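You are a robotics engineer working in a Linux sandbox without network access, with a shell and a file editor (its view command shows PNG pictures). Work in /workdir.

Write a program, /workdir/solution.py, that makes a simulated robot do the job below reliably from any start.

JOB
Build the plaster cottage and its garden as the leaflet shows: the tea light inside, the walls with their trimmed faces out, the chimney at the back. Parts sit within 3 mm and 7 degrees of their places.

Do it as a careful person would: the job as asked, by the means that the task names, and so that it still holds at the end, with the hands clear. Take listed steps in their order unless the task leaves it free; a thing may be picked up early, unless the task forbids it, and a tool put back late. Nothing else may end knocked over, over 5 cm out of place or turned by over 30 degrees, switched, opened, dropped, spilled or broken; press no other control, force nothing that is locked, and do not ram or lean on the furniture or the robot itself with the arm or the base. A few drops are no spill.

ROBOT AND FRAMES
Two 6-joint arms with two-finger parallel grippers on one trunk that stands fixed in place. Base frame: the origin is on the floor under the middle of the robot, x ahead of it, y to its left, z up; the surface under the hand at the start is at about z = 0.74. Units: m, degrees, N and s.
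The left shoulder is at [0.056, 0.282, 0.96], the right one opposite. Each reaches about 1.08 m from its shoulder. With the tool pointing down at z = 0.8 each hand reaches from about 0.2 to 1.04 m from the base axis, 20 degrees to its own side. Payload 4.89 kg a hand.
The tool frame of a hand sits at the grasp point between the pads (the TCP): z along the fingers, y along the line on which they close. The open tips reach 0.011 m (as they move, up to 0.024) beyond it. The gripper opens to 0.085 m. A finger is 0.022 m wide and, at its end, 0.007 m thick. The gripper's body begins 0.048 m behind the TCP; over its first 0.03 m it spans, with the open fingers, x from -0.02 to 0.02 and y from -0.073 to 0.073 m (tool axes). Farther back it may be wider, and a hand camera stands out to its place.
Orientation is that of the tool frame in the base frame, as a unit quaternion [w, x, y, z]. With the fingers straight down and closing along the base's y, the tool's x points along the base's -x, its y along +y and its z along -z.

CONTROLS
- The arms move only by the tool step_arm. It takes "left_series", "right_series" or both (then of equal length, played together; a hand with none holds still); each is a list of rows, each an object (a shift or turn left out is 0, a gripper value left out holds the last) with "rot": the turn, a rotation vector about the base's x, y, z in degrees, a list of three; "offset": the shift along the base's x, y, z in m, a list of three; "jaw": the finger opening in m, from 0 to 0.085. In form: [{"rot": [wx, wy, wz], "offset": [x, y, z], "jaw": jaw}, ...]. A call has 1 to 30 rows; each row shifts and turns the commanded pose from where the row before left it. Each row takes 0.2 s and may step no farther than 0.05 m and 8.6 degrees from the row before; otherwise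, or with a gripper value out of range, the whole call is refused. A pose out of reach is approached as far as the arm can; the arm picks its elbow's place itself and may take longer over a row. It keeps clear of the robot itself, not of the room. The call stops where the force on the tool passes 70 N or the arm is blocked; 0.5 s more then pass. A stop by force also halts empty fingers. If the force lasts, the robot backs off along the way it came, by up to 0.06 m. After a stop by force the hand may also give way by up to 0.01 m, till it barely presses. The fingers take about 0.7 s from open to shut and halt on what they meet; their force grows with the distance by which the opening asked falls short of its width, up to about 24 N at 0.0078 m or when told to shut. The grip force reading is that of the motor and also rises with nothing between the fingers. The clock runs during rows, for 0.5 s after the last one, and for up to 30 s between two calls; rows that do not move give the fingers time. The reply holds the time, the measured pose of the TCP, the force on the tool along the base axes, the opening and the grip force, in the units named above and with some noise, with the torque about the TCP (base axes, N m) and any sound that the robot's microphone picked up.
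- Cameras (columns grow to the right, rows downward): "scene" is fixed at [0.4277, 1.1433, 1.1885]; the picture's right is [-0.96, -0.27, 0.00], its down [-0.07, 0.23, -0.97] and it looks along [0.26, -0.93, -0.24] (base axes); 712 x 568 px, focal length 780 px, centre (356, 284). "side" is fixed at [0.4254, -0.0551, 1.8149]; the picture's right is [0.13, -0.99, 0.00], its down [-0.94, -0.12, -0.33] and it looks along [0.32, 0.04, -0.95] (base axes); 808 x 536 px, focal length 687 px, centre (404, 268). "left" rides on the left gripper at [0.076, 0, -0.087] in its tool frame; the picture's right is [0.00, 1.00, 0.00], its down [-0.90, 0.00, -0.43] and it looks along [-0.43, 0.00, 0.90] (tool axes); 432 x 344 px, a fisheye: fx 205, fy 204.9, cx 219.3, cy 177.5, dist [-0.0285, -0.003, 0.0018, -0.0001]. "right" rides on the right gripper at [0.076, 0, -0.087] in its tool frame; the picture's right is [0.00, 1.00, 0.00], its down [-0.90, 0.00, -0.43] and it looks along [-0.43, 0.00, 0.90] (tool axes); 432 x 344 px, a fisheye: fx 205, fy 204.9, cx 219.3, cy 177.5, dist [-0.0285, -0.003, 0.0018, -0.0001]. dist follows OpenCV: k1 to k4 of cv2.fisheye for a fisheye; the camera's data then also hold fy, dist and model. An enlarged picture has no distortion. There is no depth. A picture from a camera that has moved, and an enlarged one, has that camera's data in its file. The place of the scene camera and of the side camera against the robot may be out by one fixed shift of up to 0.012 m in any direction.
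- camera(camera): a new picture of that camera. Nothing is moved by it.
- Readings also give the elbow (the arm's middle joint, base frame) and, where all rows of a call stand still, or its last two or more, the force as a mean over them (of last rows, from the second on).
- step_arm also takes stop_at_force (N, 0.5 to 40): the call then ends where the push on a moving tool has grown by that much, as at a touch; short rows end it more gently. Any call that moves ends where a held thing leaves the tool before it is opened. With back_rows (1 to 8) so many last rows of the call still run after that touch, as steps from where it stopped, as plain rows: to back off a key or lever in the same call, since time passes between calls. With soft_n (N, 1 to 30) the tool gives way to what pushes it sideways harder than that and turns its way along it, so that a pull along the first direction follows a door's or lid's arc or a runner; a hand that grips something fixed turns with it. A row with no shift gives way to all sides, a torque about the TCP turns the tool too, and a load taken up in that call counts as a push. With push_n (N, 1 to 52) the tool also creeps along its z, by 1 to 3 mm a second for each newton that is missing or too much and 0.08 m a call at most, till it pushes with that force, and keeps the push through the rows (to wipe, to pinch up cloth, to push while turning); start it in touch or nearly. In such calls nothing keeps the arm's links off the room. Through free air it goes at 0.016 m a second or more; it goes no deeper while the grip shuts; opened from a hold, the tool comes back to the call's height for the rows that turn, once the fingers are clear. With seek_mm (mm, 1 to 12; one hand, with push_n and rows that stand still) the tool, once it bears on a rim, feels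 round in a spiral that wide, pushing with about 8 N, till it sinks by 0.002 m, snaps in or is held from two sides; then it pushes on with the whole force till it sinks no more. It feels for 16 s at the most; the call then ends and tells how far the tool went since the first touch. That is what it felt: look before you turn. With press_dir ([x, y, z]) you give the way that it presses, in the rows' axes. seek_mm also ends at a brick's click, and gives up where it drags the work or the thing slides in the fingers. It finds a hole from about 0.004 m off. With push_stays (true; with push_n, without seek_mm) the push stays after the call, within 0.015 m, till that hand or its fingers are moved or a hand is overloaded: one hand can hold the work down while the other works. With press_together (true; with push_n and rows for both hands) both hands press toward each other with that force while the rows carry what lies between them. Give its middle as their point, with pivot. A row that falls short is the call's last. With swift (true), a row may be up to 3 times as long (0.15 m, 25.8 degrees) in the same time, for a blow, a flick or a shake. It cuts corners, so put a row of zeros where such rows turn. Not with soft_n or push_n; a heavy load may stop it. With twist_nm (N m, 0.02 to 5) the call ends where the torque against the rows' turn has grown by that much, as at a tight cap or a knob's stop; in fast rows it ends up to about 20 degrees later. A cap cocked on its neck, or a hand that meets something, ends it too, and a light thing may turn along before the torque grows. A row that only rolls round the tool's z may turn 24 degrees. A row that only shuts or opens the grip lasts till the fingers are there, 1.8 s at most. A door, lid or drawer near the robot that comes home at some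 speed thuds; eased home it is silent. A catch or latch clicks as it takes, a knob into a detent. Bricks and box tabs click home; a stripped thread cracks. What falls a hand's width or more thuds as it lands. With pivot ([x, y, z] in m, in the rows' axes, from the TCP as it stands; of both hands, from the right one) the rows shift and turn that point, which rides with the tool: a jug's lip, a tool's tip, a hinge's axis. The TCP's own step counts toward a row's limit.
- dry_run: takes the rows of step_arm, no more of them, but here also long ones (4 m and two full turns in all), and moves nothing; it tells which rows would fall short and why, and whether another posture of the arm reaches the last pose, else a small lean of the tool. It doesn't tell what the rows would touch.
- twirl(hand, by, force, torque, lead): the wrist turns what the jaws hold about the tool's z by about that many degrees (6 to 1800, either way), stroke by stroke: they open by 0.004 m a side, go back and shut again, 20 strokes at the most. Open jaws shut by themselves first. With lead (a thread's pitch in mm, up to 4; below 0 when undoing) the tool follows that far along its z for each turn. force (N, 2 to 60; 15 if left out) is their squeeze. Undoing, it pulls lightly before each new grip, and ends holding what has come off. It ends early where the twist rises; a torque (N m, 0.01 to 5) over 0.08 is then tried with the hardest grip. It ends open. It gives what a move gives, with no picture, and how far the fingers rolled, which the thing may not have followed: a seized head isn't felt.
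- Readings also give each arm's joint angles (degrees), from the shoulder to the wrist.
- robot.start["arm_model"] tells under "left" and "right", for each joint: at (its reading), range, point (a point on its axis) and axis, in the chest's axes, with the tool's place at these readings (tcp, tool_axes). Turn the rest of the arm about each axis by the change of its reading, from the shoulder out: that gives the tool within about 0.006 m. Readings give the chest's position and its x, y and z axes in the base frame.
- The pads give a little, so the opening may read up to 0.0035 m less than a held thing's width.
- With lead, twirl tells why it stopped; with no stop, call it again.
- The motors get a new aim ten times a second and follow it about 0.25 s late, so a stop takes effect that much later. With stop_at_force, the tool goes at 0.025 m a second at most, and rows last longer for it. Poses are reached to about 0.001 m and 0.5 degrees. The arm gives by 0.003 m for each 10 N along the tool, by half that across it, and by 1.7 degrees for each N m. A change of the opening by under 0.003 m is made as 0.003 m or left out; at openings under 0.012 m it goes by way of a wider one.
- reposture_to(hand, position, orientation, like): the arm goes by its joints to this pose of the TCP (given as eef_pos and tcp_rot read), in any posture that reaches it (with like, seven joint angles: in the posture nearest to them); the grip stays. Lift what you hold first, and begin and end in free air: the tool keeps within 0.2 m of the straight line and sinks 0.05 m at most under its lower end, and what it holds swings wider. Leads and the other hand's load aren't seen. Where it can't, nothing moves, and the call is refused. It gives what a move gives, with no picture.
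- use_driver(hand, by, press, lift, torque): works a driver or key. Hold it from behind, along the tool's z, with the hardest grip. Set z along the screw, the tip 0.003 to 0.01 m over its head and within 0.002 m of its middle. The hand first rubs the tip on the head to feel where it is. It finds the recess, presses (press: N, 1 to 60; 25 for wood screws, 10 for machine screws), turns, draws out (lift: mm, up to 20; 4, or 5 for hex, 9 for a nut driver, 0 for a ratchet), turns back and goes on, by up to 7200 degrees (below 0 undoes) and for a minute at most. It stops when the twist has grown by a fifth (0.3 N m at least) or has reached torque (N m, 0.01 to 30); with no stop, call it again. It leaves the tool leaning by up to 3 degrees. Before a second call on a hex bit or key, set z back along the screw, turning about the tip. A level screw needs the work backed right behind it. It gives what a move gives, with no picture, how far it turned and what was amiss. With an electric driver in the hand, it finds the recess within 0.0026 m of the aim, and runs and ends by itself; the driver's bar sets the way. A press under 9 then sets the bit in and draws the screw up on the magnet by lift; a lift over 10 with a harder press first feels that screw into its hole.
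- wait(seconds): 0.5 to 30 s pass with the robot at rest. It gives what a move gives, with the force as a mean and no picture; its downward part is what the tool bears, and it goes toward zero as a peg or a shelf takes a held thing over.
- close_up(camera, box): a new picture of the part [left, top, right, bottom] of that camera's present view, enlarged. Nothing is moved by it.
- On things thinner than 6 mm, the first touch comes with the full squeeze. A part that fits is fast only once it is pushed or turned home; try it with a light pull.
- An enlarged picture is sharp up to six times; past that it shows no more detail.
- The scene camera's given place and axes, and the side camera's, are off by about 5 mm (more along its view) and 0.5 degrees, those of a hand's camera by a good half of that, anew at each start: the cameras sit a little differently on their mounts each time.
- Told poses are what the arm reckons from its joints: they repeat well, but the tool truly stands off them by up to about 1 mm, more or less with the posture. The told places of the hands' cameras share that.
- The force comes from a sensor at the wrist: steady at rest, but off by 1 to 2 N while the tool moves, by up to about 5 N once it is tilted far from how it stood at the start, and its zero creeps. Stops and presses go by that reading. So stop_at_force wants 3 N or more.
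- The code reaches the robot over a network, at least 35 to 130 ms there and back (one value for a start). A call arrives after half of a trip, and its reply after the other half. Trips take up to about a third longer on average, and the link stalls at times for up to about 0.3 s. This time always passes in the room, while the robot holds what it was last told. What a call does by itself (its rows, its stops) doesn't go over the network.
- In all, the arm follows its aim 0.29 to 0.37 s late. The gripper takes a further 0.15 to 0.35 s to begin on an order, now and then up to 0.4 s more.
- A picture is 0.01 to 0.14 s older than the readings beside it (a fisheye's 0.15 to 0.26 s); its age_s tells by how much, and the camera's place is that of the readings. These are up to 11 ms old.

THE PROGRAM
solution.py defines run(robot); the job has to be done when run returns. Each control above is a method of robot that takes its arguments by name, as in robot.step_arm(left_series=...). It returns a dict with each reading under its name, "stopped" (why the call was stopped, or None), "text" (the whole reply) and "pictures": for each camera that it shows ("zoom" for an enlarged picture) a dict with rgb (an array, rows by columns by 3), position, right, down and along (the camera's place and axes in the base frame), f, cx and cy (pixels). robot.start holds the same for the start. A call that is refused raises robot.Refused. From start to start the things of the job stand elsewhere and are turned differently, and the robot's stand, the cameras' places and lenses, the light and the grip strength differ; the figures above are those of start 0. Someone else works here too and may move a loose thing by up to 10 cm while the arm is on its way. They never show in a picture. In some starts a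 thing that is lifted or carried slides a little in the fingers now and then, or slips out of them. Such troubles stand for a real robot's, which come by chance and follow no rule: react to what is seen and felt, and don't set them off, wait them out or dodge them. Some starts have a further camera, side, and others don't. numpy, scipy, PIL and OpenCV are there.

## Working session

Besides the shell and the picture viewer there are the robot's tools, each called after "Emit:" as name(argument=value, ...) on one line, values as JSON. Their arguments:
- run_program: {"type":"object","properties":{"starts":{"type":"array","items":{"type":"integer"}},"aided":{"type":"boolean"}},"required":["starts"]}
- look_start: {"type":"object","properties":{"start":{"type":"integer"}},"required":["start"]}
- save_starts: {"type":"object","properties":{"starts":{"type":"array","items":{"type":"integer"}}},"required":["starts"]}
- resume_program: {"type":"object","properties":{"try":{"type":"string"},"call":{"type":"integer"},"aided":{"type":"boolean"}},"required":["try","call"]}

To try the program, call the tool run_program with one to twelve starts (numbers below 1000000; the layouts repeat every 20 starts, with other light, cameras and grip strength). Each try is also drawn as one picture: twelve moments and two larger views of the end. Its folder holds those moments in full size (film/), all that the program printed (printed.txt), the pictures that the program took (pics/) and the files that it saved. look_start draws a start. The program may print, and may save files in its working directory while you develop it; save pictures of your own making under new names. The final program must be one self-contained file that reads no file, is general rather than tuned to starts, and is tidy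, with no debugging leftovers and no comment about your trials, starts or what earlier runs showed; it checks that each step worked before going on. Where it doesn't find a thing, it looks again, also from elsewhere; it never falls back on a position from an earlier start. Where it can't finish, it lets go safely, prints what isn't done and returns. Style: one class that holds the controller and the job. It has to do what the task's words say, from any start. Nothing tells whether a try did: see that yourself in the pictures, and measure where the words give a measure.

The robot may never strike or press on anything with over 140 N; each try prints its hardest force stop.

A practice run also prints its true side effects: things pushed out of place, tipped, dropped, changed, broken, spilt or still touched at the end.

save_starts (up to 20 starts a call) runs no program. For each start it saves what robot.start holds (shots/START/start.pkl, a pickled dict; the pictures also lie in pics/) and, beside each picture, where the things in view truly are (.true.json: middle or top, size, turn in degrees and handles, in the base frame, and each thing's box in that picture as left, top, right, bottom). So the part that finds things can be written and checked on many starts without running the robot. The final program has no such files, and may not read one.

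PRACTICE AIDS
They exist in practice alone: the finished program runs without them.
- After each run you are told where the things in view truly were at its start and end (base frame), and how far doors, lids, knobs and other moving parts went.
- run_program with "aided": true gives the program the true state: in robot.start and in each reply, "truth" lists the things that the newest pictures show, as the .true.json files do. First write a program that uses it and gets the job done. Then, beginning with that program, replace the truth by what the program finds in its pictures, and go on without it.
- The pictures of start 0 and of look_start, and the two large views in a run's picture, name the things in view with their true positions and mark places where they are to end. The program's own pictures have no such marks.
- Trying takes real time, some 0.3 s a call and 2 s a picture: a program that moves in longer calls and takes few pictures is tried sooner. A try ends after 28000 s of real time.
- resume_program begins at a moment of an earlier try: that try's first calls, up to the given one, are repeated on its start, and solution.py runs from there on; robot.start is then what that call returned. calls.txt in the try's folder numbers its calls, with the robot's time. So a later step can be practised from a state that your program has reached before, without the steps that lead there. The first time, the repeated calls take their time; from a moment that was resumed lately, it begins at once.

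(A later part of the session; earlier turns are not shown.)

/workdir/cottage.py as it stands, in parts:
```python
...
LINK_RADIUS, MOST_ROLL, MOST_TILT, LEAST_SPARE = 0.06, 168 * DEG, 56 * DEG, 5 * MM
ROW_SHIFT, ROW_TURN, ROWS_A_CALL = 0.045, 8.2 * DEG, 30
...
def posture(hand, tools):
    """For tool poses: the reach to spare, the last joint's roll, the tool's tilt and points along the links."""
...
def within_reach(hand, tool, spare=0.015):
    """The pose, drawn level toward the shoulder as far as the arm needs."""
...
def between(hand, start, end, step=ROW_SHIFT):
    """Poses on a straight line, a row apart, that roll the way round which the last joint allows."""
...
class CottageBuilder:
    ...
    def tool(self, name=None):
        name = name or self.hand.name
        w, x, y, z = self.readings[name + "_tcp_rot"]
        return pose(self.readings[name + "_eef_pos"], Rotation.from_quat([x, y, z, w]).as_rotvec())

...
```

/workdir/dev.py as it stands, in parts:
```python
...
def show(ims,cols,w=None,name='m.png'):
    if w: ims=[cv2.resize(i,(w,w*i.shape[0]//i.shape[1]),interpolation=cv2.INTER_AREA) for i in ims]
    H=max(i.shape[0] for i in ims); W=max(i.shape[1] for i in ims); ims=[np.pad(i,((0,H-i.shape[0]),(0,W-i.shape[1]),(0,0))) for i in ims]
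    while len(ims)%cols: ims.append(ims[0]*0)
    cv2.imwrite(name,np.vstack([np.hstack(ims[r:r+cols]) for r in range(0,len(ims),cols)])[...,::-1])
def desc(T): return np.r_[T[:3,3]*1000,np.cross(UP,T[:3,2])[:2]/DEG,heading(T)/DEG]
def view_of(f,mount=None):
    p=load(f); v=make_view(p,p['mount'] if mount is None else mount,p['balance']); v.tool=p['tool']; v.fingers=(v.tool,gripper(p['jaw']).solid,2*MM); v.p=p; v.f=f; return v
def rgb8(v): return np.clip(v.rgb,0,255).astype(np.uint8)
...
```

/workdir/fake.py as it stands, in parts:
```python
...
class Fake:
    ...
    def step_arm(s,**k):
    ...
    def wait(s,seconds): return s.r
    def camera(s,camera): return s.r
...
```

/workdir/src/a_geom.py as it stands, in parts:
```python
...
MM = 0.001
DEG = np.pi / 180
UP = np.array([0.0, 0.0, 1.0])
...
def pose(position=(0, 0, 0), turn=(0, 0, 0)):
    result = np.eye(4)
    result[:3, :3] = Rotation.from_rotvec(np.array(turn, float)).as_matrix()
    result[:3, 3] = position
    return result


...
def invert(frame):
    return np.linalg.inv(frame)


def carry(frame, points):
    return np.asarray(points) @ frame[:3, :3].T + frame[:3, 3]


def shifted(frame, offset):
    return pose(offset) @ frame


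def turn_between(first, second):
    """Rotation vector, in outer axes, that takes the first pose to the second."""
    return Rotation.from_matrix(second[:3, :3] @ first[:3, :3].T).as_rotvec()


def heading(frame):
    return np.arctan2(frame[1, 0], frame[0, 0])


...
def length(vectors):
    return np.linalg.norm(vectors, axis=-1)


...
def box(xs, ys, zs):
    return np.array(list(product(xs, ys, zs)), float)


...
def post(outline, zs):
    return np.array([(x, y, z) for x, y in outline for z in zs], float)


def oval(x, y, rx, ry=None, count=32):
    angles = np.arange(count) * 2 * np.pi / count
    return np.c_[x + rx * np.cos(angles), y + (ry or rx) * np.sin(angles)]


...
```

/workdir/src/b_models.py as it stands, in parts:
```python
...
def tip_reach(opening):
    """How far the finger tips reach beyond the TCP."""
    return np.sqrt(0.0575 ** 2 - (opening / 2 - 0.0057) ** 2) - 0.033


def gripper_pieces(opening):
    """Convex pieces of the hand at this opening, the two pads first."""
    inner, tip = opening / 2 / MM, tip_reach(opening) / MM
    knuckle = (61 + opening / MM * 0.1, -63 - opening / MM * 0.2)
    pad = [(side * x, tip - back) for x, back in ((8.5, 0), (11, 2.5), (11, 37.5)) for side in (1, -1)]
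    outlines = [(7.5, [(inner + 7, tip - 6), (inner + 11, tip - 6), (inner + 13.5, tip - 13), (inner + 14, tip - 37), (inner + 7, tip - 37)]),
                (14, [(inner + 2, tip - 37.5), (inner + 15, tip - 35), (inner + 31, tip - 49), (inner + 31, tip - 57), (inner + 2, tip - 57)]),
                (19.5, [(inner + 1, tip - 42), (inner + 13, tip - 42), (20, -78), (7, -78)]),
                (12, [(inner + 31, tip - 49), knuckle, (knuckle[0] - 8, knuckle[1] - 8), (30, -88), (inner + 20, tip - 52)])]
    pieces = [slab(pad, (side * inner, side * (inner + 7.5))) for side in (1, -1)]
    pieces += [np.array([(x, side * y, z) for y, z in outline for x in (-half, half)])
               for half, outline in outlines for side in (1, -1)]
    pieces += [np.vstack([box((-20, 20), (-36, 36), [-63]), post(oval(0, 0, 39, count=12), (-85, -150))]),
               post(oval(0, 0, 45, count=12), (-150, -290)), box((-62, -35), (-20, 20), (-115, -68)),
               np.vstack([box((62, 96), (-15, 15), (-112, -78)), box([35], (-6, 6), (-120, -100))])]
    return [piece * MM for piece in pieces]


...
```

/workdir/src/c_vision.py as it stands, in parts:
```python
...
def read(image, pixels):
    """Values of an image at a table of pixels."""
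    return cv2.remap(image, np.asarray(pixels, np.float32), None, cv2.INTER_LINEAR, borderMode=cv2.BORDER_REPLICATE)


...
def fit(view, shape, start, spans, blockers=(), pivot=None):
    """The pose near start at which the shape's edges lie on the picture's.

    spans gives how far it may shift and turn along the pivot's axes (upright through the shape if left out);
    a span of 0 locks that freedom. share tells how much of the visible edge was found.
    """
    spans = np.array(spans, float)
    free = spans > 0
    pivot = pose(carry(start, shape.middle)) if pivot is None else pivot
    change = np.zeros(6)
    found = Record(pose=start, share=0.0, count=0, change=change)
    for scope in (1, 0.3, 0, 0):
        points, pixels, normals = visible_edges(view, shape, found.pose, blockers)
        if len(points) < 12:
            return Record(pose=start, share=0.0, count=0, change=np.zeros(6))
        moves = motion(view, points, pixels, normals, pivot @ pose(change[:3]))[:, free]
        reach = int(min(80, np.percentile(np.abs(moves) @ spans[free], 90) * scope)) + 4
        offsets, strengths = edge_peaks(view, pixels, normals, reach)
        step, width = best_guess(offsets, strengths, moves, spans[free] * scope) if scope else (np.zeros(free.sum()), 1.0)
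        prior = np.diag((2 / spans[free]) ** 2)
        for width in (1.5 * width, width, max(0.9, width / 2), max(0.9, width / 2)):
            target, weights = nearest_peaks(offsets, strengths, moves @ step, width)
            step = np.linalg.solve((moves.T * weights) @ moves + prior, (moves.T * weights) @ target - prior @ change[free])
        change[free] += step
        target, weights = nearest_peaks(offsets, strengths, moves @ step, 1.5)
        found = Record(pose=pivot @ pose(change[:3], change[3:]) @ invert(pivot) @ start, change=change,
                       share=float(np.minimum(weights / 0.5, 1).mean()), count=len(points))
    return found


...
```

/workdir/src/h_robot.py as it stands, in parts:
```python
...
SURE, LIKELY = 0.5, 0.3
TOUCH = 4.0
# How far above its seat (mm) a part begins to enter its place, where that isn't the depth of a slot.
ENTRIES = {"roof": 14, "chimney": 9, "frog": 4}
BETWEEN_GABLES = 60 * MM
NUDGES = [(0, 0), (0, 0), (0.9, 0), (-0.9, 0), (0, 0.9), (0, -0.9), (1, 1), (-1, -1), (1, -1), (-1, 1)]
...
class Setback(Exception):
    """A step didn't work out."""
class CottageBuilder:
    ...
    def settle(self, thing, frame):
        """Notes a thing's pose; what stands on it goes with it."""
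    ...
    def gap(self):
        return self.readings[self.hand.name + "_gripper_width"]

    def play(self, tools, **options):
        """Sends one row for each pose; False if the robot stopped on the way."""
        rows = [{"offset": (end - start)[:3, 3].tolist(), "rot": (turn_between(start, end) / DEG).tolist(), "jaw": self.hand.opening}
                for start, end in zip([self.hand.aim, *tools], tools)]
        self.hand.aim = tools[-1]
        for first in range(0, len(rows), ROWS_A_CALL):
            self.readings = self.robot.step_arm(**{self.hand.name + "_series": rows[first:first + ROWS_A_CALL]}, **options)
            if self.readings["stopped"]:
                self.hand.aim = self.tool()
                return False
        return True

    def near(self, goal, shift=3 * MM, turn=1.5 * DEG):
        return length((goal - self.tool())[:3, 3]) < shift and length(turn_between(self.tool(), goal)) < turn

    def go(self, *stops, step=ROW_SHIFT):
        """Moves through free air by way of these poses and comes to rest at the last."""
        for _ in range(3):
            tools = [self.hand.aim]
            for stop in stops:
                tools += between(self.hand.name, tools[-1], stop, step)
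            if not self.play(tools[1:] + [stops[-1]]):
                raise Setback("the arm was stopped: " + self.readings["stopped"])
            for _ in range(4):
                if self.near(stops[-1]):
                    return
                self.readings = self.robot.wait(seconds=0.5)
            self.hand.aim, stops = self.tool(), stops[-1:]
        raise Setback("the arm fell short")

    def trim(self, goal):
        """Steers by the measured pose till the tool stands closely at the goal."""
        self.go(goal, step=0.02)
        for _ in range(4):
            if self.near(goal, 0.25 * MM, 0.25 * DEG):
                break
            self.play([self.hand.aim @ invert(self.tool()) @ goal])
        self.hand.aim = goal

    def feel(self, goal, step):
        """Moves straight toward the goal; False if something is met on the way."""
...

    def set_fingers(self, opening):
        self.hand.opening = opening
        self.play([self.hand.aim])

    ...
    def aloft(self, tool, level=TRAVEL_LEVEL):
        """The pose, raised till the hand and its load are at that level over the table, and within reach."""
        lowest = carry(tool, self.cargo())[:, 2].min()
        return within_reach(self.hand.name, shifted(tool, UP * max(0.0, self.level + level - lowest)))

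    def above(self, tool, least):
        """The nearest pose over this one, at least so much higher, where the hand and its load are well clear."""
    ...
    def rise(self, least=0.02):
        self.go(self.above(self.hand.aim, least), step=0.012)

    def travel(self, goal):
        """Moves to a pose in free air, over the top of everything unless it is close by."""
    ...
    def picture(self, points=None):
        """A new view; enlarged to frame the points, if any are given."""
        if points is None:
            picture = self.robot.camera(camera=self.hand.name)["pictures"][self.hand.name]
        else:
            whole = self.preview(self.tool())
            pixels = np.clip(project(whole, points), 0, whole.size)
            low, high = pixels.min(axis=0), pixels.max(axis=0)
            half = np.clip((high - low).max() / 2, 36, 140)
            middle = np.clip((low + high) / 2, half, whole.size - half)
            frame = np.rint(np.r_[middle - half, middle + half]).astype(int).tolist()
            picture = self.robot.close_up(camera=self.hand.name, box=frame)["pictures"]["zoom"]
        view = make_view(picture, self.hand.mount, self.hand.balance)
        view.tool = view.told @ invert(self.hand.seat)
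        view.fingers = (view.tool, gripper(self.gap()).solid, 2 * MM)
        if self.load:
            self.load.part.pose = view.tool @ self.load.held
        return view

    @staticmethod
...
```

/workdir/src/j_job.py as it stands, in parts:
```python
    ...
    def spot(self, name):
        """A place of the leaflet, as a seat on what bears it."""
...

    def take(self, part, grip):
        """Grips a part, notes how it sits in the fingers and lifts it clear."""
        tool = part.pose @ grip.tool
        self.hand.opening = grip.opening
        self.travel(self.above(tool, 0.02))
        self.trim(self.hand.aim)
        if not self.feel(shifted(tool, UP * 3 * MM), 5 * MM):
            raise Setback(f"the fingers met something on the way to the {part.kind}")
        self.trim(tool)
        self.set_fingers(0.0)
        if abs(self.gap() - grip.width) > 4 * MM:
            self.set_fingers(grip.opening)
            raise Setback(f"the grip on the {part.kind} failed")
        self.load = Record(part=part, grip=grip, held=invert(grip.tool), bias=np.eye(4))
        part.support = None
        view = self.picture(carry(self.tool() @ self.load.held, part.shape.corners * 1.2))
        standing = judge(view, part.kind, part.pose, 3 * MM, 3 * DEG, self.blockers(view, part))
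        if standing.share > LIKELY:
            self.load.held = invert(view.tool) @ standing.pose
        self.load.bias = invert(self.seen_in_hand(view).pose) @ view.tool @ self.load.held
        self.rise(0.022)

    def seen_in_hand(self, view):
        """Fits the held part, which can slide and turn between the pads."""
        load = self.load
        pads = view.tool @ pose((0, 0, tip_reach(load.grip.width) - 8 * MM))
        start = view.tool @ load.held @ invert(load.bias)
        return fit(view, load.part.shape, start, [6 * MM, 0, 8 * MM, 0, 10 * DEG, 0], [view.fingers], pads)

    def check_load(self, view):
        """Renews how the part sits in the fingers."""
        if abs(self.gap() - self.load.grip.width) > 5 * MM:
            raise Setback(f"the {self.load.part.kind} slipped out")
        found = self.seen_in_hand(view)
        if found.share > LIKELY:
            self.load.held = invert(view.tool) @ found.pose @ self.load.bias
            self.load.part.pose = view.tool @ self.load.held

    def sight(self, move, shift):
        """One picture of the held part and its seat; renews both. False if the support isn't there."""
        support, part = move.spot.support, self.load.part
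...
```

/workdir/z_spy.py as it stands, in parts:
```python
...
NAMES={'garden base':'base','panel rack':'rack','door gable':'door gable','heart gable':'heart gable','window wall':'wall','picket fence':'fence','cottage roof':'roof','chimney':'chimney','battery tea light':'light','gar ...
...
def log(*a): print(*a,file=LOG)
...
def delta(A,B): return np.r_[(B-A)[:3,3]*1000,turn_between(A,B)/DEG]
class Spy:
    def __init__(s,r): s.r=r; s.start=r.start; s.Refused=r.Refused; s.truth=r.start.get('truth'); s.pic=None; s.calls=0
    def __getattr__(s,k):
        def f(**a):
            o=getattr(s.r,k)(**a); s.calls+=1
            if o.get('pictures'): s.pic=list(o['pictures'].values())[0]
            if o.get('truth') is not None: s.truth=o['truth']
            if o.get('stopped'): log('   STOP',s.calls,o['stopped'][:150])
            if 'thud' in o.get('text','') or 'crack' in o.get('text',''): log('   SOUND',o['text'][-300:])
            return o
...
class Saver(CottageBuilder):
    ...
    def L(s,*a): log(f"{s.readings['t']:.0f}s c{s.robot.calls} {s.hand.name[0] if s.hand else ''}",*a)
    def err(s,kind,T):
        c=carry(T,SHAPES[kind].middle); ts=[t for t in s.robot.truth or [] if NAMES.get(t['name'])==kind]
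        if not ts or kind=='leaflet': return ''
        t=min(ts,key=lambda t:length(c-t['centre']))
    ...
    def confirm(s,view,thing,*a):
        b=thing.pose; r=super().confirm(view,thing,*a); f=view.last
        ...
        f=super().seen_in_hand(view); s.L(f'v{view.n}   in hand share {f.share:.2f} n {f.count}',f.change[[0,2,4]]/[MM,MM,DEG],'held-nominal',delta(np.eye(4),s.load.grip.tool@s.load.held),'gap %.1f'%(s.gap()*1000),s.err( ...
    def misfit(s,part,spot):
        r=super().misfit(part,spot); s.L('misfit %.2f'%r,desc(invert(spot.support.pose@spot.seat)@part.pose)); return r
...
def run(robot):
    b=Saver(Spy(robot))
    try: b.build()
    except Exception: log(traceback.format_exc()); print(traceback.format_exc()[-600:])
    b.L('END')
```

View /workdir/m.png

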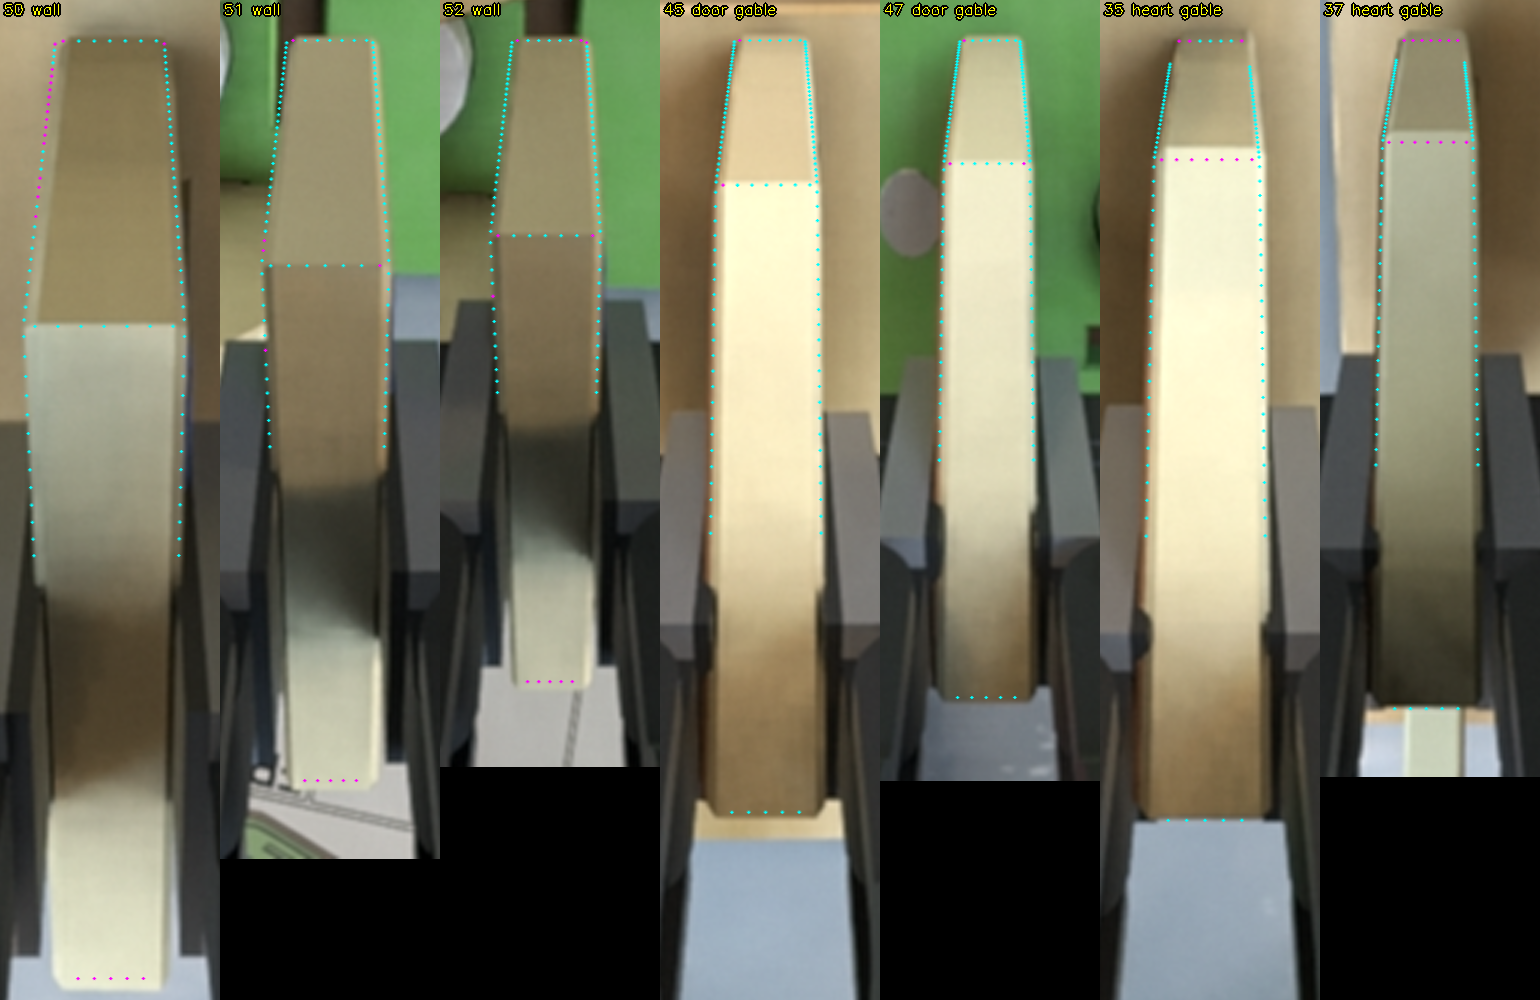

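```bash
cd /workdir && ls runs/010_start0 | grep -v pkl; sed -n 274,296p runs/010_start0/calls.txt | cut -c1-330; grep -m1 STOP runs/010_start0/log.txt; ls runs/010_start0/film
```

```text
calls.txt
film
film.png
log.txt
pics
printed.txt
solution.py
274 372.5 s step_arm
275 373.6 s step_arm
276 374.5 s step_arm
277 376.5 s step_arm
278 379.4 s step_arm
279 381.1 s step_arm
280 383.0 s step_arm
281 384.2 s wait
282 385.3 s wait
283 386.5 s wait
284 387.6 s wait
285 388.8 s step_arm
286 389.9 s wait
287 391.0 s wait
288 392.1 s wait
289 393.3 s wait
290 394.2 s step_arm
291 395.4 s wait
292 396.5 s wait
293 397.6 s wait
294 398.7 s wait
   STOP 87 stopped in row 6 (right hand): the force on the tool changed by as much as was asked; the commanded pose now lies on the row's line, as far along as t
00_0s.png
01_22s.png
02_49s.png
03_66s.png
04_88s.png
05_111s.png
06_142s.png
07_182s.png
08_227s.png
09_266s.png
10_329s.png
11_399s.png
```

View /workdir/runs/010_start0/film.png

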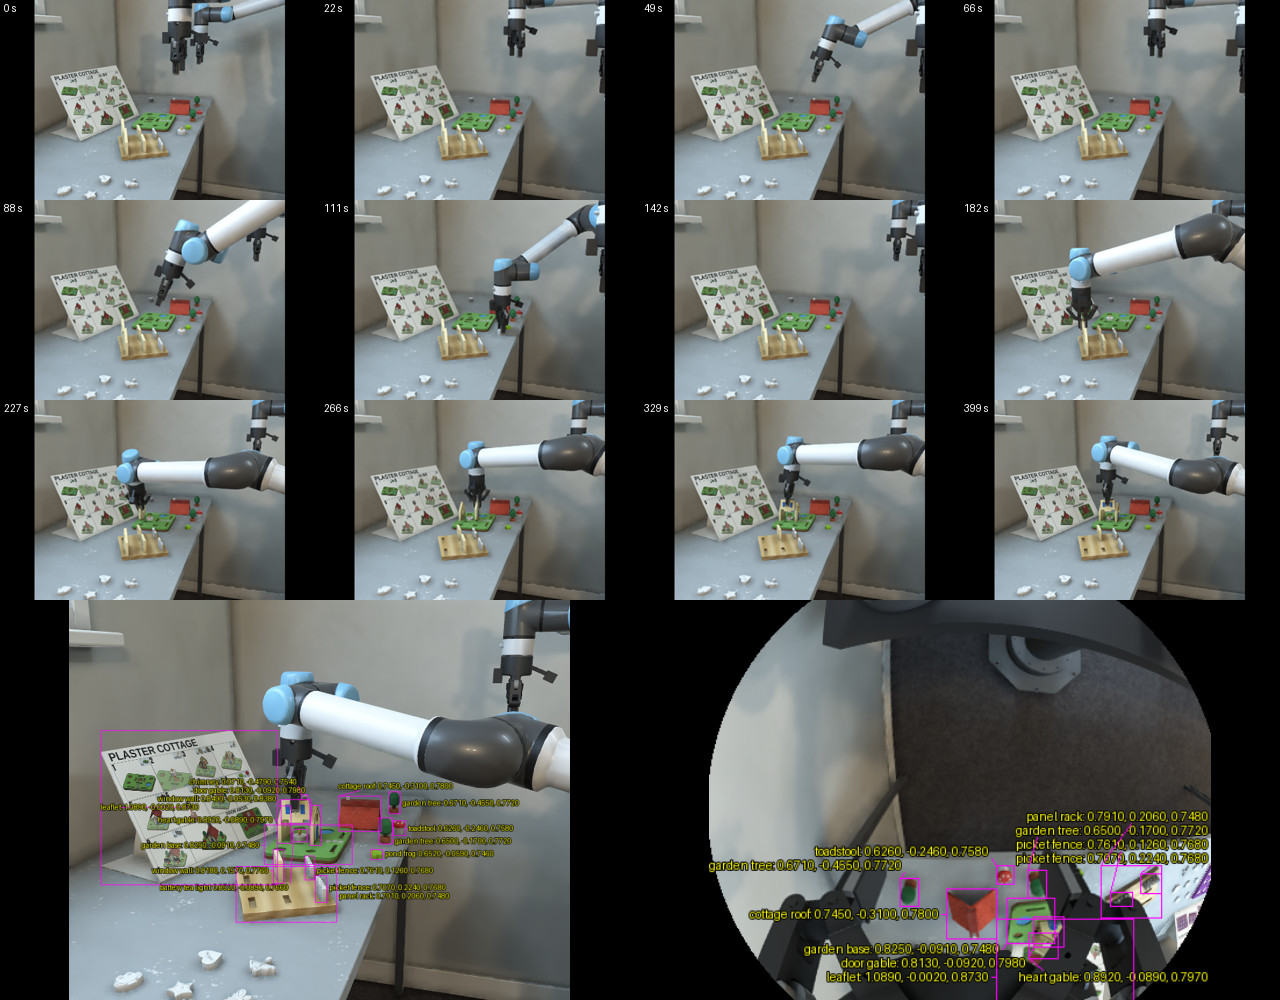

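```bash
cd /workdir && sed -n '/^369s c271/,/RECOVER/p' runs/010_start0/log.txt | cut -c1-220
```

```text
369s c271 l v58   in hand share 0.78 n 118 [ 1.7  0.8 -6. ] held-nominal [ 3.   0.6  3.1  0.1 -2.2 -2.2] gap 10.0 err [-3.1 -0.9  1.6] yaw -2.3 tilt 3
369s c271 l v58 confirm base merit 0.97 share 0.99 n 343 d [-0.1 -0.6 -0.1] err [-1.1  0.6 -0. ] yaw 0.6 tilt 0
374s c276 l   trim 5 [-2.7  2.  -0.6 -0.  -0.7 -0.2]
376s c277 l   feel True [-2.7  1.1 -0.7 -0.  -0.7 -0.2] [ 0.7 -0.5 -0.1]
379s c278 l   feel True [-2.4  1.3 -0.7 -0.  -0.8 -0.2] [ 0.5 -1.1  1.6]
   STOP 279 stopped in row 5 (left hand): the force on the tool changed by as much as was asked; the commanded pose now lies on the row's line, as far along as th
381s c279 l   feel False [-1.6  0.7 11.1 -0.  -0.8 -0.2] [ 1.  -1.5 -0.1]
399s c294 l RECOVER <run_path>.Setback: the arm fell short
```

```bash
cd /workdir && cat > t20.py <<'E'
from dev import *
ims=[]
for n in (38,39):
    v=view_of(f'runs/010_start0/v{n:03d}.pkl'); im=rgb8(v)
    ims.append(cv2.resize(im,(640,640))); print(desc(v.tool),v.tool[:3,2],v.camera[:3,3],v.focal)
    if n==39:
        ims.append(cv2.resize(np.clip(v.rgb*8,0,255).astype(np.uint8),(640,640)))
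        for k,T,_ in v.p['things']: print(k,desc(T)[[0,1,5]])
show(ims,3)
E
python3 t20.py
```

```text
[ 889.93  190.9   919.4     0.1     0.32 -170.93] [ 0.01 -0.   -1.  ] [0.82 0.18 1.  ] [275.1 275.1]
[861.28 211.06 817.56  23.49  13.33 119.99] [ 0.23 -0.41 -0.88] [0.81 0.3  0.85] [315.4 315.4]
leaflet [ 998.64   24.52 -106.13]
base [823.14 -91.07 -87.82]
rack [791.02 206.89 -61.51]
roof [ 743.86 -309.92  -84.33]
tree [ 670.32 -454.55    0.  ]
tree [ 649.88 -169.1     0.  ]
toadstool [ 625.61 -244.71    0.  ]
frog [654.88 -57.87  95.53]
light [851.02 -89.49 -12.82]
chimney [ 970.24 -478.92  -24.96]
heart gable [874.07 188.41 119.9 ]
door gable [822.1  287.06 -61.2 ]
wall [818.72 156.99 -61.49]
wall [765.05 255.93 -61.57]
fence [760.97 125.98 -61.17]
fence [707.4  224.74 -61.71]
```

View /workdir/m.png

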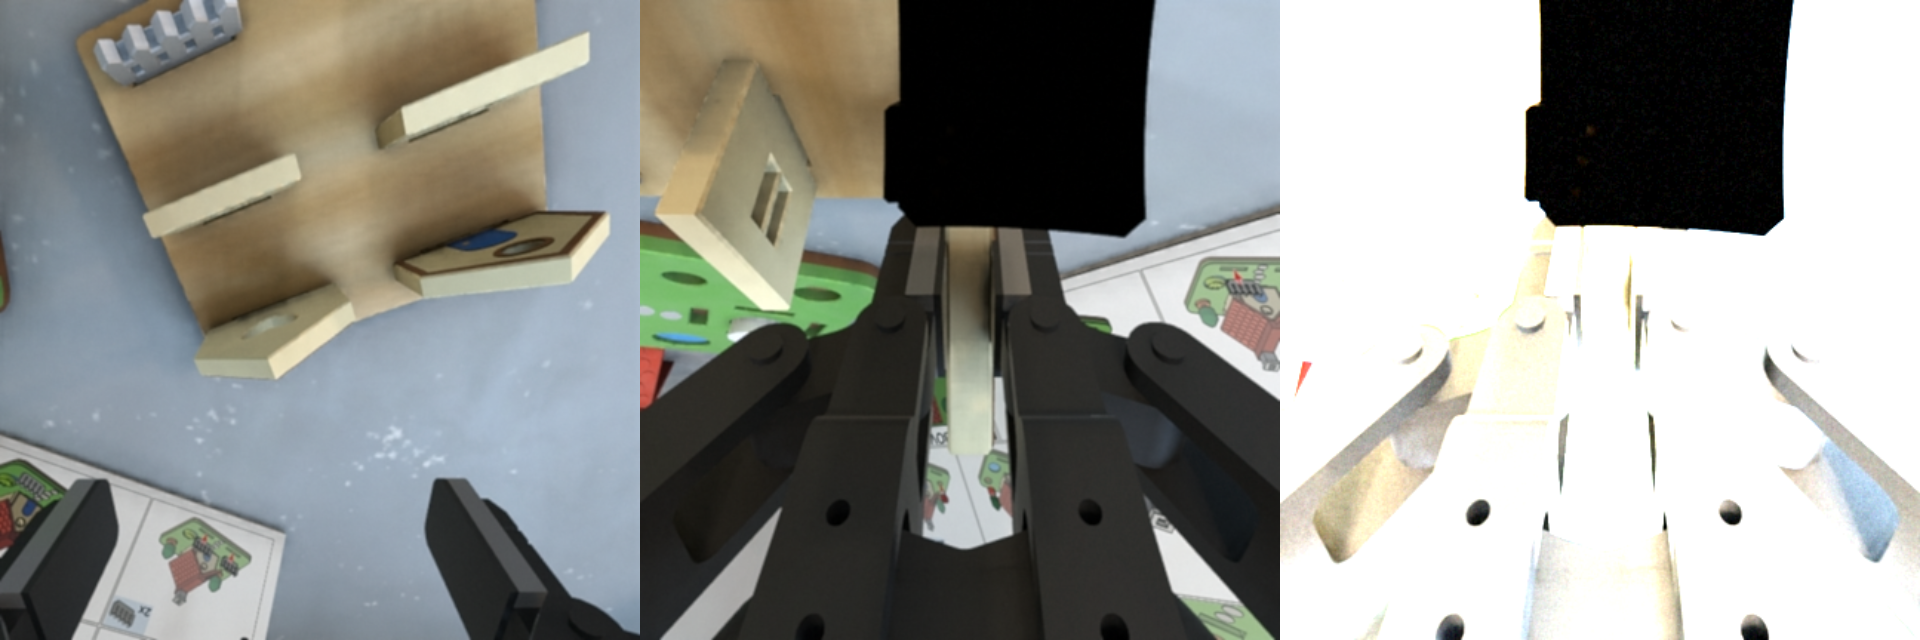

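```bash
cd /workdir && cp -r src src_bak1 && python3 - <<'E'
import re
def sub(f,a,b,n=1):
    s=open(f).read(); assert s.count(a)>=1,(f,a); open(f,'w').write(s.replace(a,b) if n==0 else s.replace(a,b,n))
sub('src/b_models.py',"box((62, 96), (-15, 15), (-112, -78))","box((58, 100), (-19, 19), (-114, -72))")
open('src/a_geom.py','a').write('''

def edge_on(shape):
    """A panel with only the edges through its thickness: seen edge on, they alone tell where it is."""
    keep = np.abs(shape.directions[:, 1]) > 0.9
    return Record(**{**vars(shape), **{key: vars(shape)[key][keep] for key in ("points", "directions", "first", "second", "outline_only")}})
''')
sub('src/c_vision.py',"if len(points) < 12:","if len(points) < 10:")
s=open('src/h_robot.py').read()
a=s.index("    def play(self"); b=s.index("    def set_fingers")
s=s[:a]+'''    def play(self, tools, **options):
        """Sends one row for each pose; False if the robot stopped on the way."""
        rows = [{"offset": (end - start)[:3, 3].tolist(), "rot": (turn_between(start, end) / DEG).tolist(), "jaw": self.hand.opening}
                for start, end in zip([self.hand.aim, *tools], tools)]
        self.hand.aim = tools[-1]
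        for first in range(0, len(rows), ROWS_A_CALL):
            self.readings = self.robot.step_arm(**{self.hand.name + "_series": rows[first:first + ROWS_A_CALL]}, **options)
            if self.readings["stopped"]:
                self.hand.aim = self.tool()
                return False
        return True

    def near(self, goal):
        return length((goal - self.tool())[:3, 3]) < 2 * MM and length(turn_between(self.tool(), goal)) < DEG

    def go(self, *stops, step=ROW_SHIFT):
        """Moves through free air by way of these poses and comes to rest at the last."""
        for _ in range(3):
            tools = [self.hand.aim]
            for stop in stops:
                tools += between(self.hand.name, tools[-1], stop, step)
            if not self.play(tools[1:] + [stops[-1]]):
                raise Setback("the arm was stopped: " + self.readings["stopped"])
            for _ in range(4):
                if self.near(stops[-1]):
                    self.hand.aim = blend(self.hand.aim, self.tool(), DRIFT_GAIN)
                    return
                self.readings = self.robot.wait(seconds=0.5)
            self.hand.aim, stops = self.tool(), stops[-1:]
        raise Setback("the arm fell short")

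    def line_up(self, goal, point):
        """Puts a point that rides with the tool closely over where the goal has it.

        The joints move in small jumps, so slightly different leans about that point are tried.
        """
        for k, lean in enumerate(TRIAL_LEANS):
            self.go(goal @ pose(point) @ pose(turn=(*np.radians(lean), 0)) @ pose(-point), step=0.01)
            if length((carry(self.tool(), point) - carry(goal, point))[:2]) < (0.25 + 0.04 * k) * MM:
                break

    def feel(self, depth, step):
        """Moves straight down; False if something is met on the way."""
        start = self.hand.aim
        free = self.play(between(self.hand.name, start, shifted(start, -UP * depth), step), stop_at_force=TOUCH)
        if not free:
            self.hand.aim = shifted(start, UP * (self.tool() - start)[2, 3])
        return free

'''+s[b:]
s=s.replace("TOUCH = 4.0\n","TOUCH, DRIFT_GAIN = 4.0, 0.25\nTRIAL_LEANS = [(0, 0), (0.1, 0.1), (-0.1, 0.1), (-0.1, -0.1), (0.1, -0.1), (0.2, 0), (0, 0.2), (-0.2, 0), (0, -0.2)]\n")
open('src/h_robot.py','w').write(s)
sub('src/a_geom.py','''def heading(''','''def blend(first, second, share):
    result = pose(turn=turn_between(first, second) * share) @ first
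    result[:3, 3] = first[:3, 3] + (second - first)[:3, 3] * share
    return result


def heading(''')
s=open('src/j_job.py').read()
a=s.index("    def take(self"); b=s.index("    def misfit")
s=s[:a]+'''    def take(self, part, grip):
        """Grips a part, notes how it sits in the fingers and lifts it clear."""
        tool = part.pose @ grip.tool
        self.hand.opening = grip.opening
        self.travel(self.above(tool, 0.02))
        self.go(self.above(tool, 0.02))
        if not self.feel((self.hand.aim - tool)[2, 3] - 4 * MM, 4 * MM):
            raise Setback(f"the fingers met something on the way to the {part.kind}")
        self.line_up(tool, np.zeros(3))
        slack = (invert(self.tool()) @ tool)[:3, 3] * [1, 0, 1]
        self.set_fingers(0.0)
        if abs(self.gap() - grip.width) > 4 * MM:
            self.set_fingers(grip.opening)
            raise Setback(f"the grip on the {part.kind} failed")
        self.load = Record(part=part, grip=grip, held=shifted(invert(grip.tool), slack))
        part.support = None
        self.rise(0.022)

    def seen_in_hand(self, view, shift, turn):
        """Fits the held part, which can slide and turn between the pads."""
        load = self.load
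        pads = view.tool @ pose((0, 0, tip_reach(load.grip.width) - 8 * MM))
        shape = edge_on(load.part.shape) if load.grip.width < 0.012 else load.part.shape
        return fit(view, shape, view.tool @ load.held, [shift, 0, shift, 0, turn, 0], [view.fingers], pads)

    def check_load(self, view):
        """Renews how the part sits in the fingers, if it has plainly slid."""
        if abs(self.gap() - self.load.grip.width) > 5 * MM:
            raise Setback(f"the {self.load.part.kind} slipped out")
        kept, slid = self.seen_in_hand(view, 0.7 * MM, 0.5 * DEG), self.seen_in_hand(view, 8 * MM, 10 * DEG)
        if slid.share > kept.share + 0.35:
            self.load.held = invert(view.tool) @ slid.pose
            self.load.part.pose = slid.pose

    def sight(self, move, shift):
        """One picture of the held part and its seat; renews both. False if the support isn't there."""
        support, part = move.spot.support, self.load.part
        goal = support.pose @ move.seat
        reach = part.shape.radius + 0.04
        view = self.picture(np.vstack([carry(self.tool() @ self.load.held, part.shape.corners * 1.15),
                                       post(oval(*goal[:2, 3], reach), [goal[2, 3]])]))
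        self.check_load(view)
        return support is self.table or self.confirm(view, support, shift, shift / 0.15)

    def put(self, move):
        """Carries the held part to its seat, feels it home and lets go."""
        support, part, entry = move.spot.support, self.load.part, move.spot.entry
        narrows = BETWEEN_GABLES if part.kind == "wall" and move.spot.place else entry

        def over(height, nudge=(0, 0)):
            return shifted(support.pose @ move.seat @ pose((*np.multiply(nudge, MM), 0)), UP * height) @ invert(self.load.held)

        self.travel(self.above(self.aloft(over(narrows)), 0))
        if not self.sight(move, 8 * MM):
            support.lost = True
            raise Setback(f"the {support.kind} isn't where it was")
        self.go(within_reach(self.hand.name, over(narrows + 0.03), LEAST_SPARE), over(narrows + 8 * MM), step=0.03)
        for nudge in NUDGES:
            self.sight(move, 3 * MM)
            self.line_up(over(narrows + 3 * MM, nudge), self.load.held[:3, 3])
            self.feel(narrows + 7 * MM, 1.4 * MM)
            short = (self.tool() - over(0))[2, 3]
            if short < max(2.5 * MM, min(entry / 2, 4 * MM)):
                break
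            narrows = entry if short < entry + 4 * MM else narrows
            self.go(shifted(self.hand.aim, UP * (narrows + 8 * MM - short)), step=0.006)
        else:
            raise Setback(f"the {part.kind} doesn't go into its place")
        self.set_fingers(move.grip.opening)
        self.load = None
        part.support = None if support is self.table else support
        self.settle(part, support.pose @ move.seat)
        self.rise()

'''+s[b:]
s=s.replace('''        if self.load:
            raise RuntimeError("load")
''','''        if self.load:
            self.picture()
            raise RuntimeError("load")
''')
open('src/j_job.py','w').write(s)

s=open('z_spy.py').read()
a=s.index("    def trim(s"); b=s.index("    def misfit")
s=s[:a]+'''    def line_up(s,goal,point):
        c=s.robot.calls; super().line_up(goal,point); s.L('  line',s.robot.calls-c,(carry(s.tool(),point)-carry(goal,point))*1000,delta(goal,s.tool())[3:],'spare %.0f elbow %.0f'%(posture(s.hand.name,s.tool()).spare*1000,s.readings[s.hand.name+'_joint angles'][3]))
    def feel(s,depth,step):
        g=shifted(s.hand.aim,-UP*depth); r=super().feel(depth,step); s.L('  feel',r,'load' if s.load else '',delta(g,s.tool()),np.array(s.readings[s.hand.name+'_force'])); return r
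    def seen_in_hand(s,view,a,b):
        f=super().seen_in_hand(view,a,b); s.L(f'v{view.n}   in hand {s.load.part.kind} share {f.share:.2f} n {f.count}',f.change[[0,2,4]]/[MM,MM,DEG],'gap %.1f'%(s.gap()*1000),s.err(s.load.part.kind,f.pose),'prior',s.err(s.load.part.kind,view.tool@s.load.held)); return f
    def play(s,tools,**o):
        r=super().play(tools,**o)
        if s.load:
            T=s.tool()@s.load.held; c=carry(T,s.load.part.shape.middle); ts=[t for t in s.robot.truth or [] if NAMES.get(t['name'])==s.load.part.kind]
            if ts:
                t=min(ts,key=lambda t:length(c-t['centre'])); e=(np.array(t['centre'])-c)*1000
                if length(e-getattr(s.load,'e',0))>2.5: s.L('  TRUE-SLIDE',s.load.part.kind,e,'tilt',t['tilt'],'gap %.1f'%(s.gap()*1000),'z %.3f'%c[2]); s.load.e=e
        return r
'''+s[b:]
s=s.replace("log('   STOP',s.calls,o['stopped'][:150])","(s.stop==o['stopped'][20:] or log('   STOP',s.calls,o['stopped'][:400])); s.stop=o['stopped'] and o['stopped'][20:] or s.stop").replace("s.calls=0","s.calls=0; s.stop=None")
s=s.replace("if o.get('stopped'): (s.stop==o['stopped'][20:] or log('   STOP',s.calls,o['stopped'][:400])); s.stop=o['stopped'] and o['stopped'][20:] or s.stop","if o.get('stopped') and (s.stop is None or 'as was asked' not in o['stopped']): log('   STOP',s.calls,o['stopped'][:400]); s.stop=1")
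s=s.replace("print(traceback.format_exc()[-600:])","print(traceback.format_exc()[-100:])")
open('z_spy.py','w').write(s)
E
./mk.sh z_spy.py
```

```text
1510 solution.py
```

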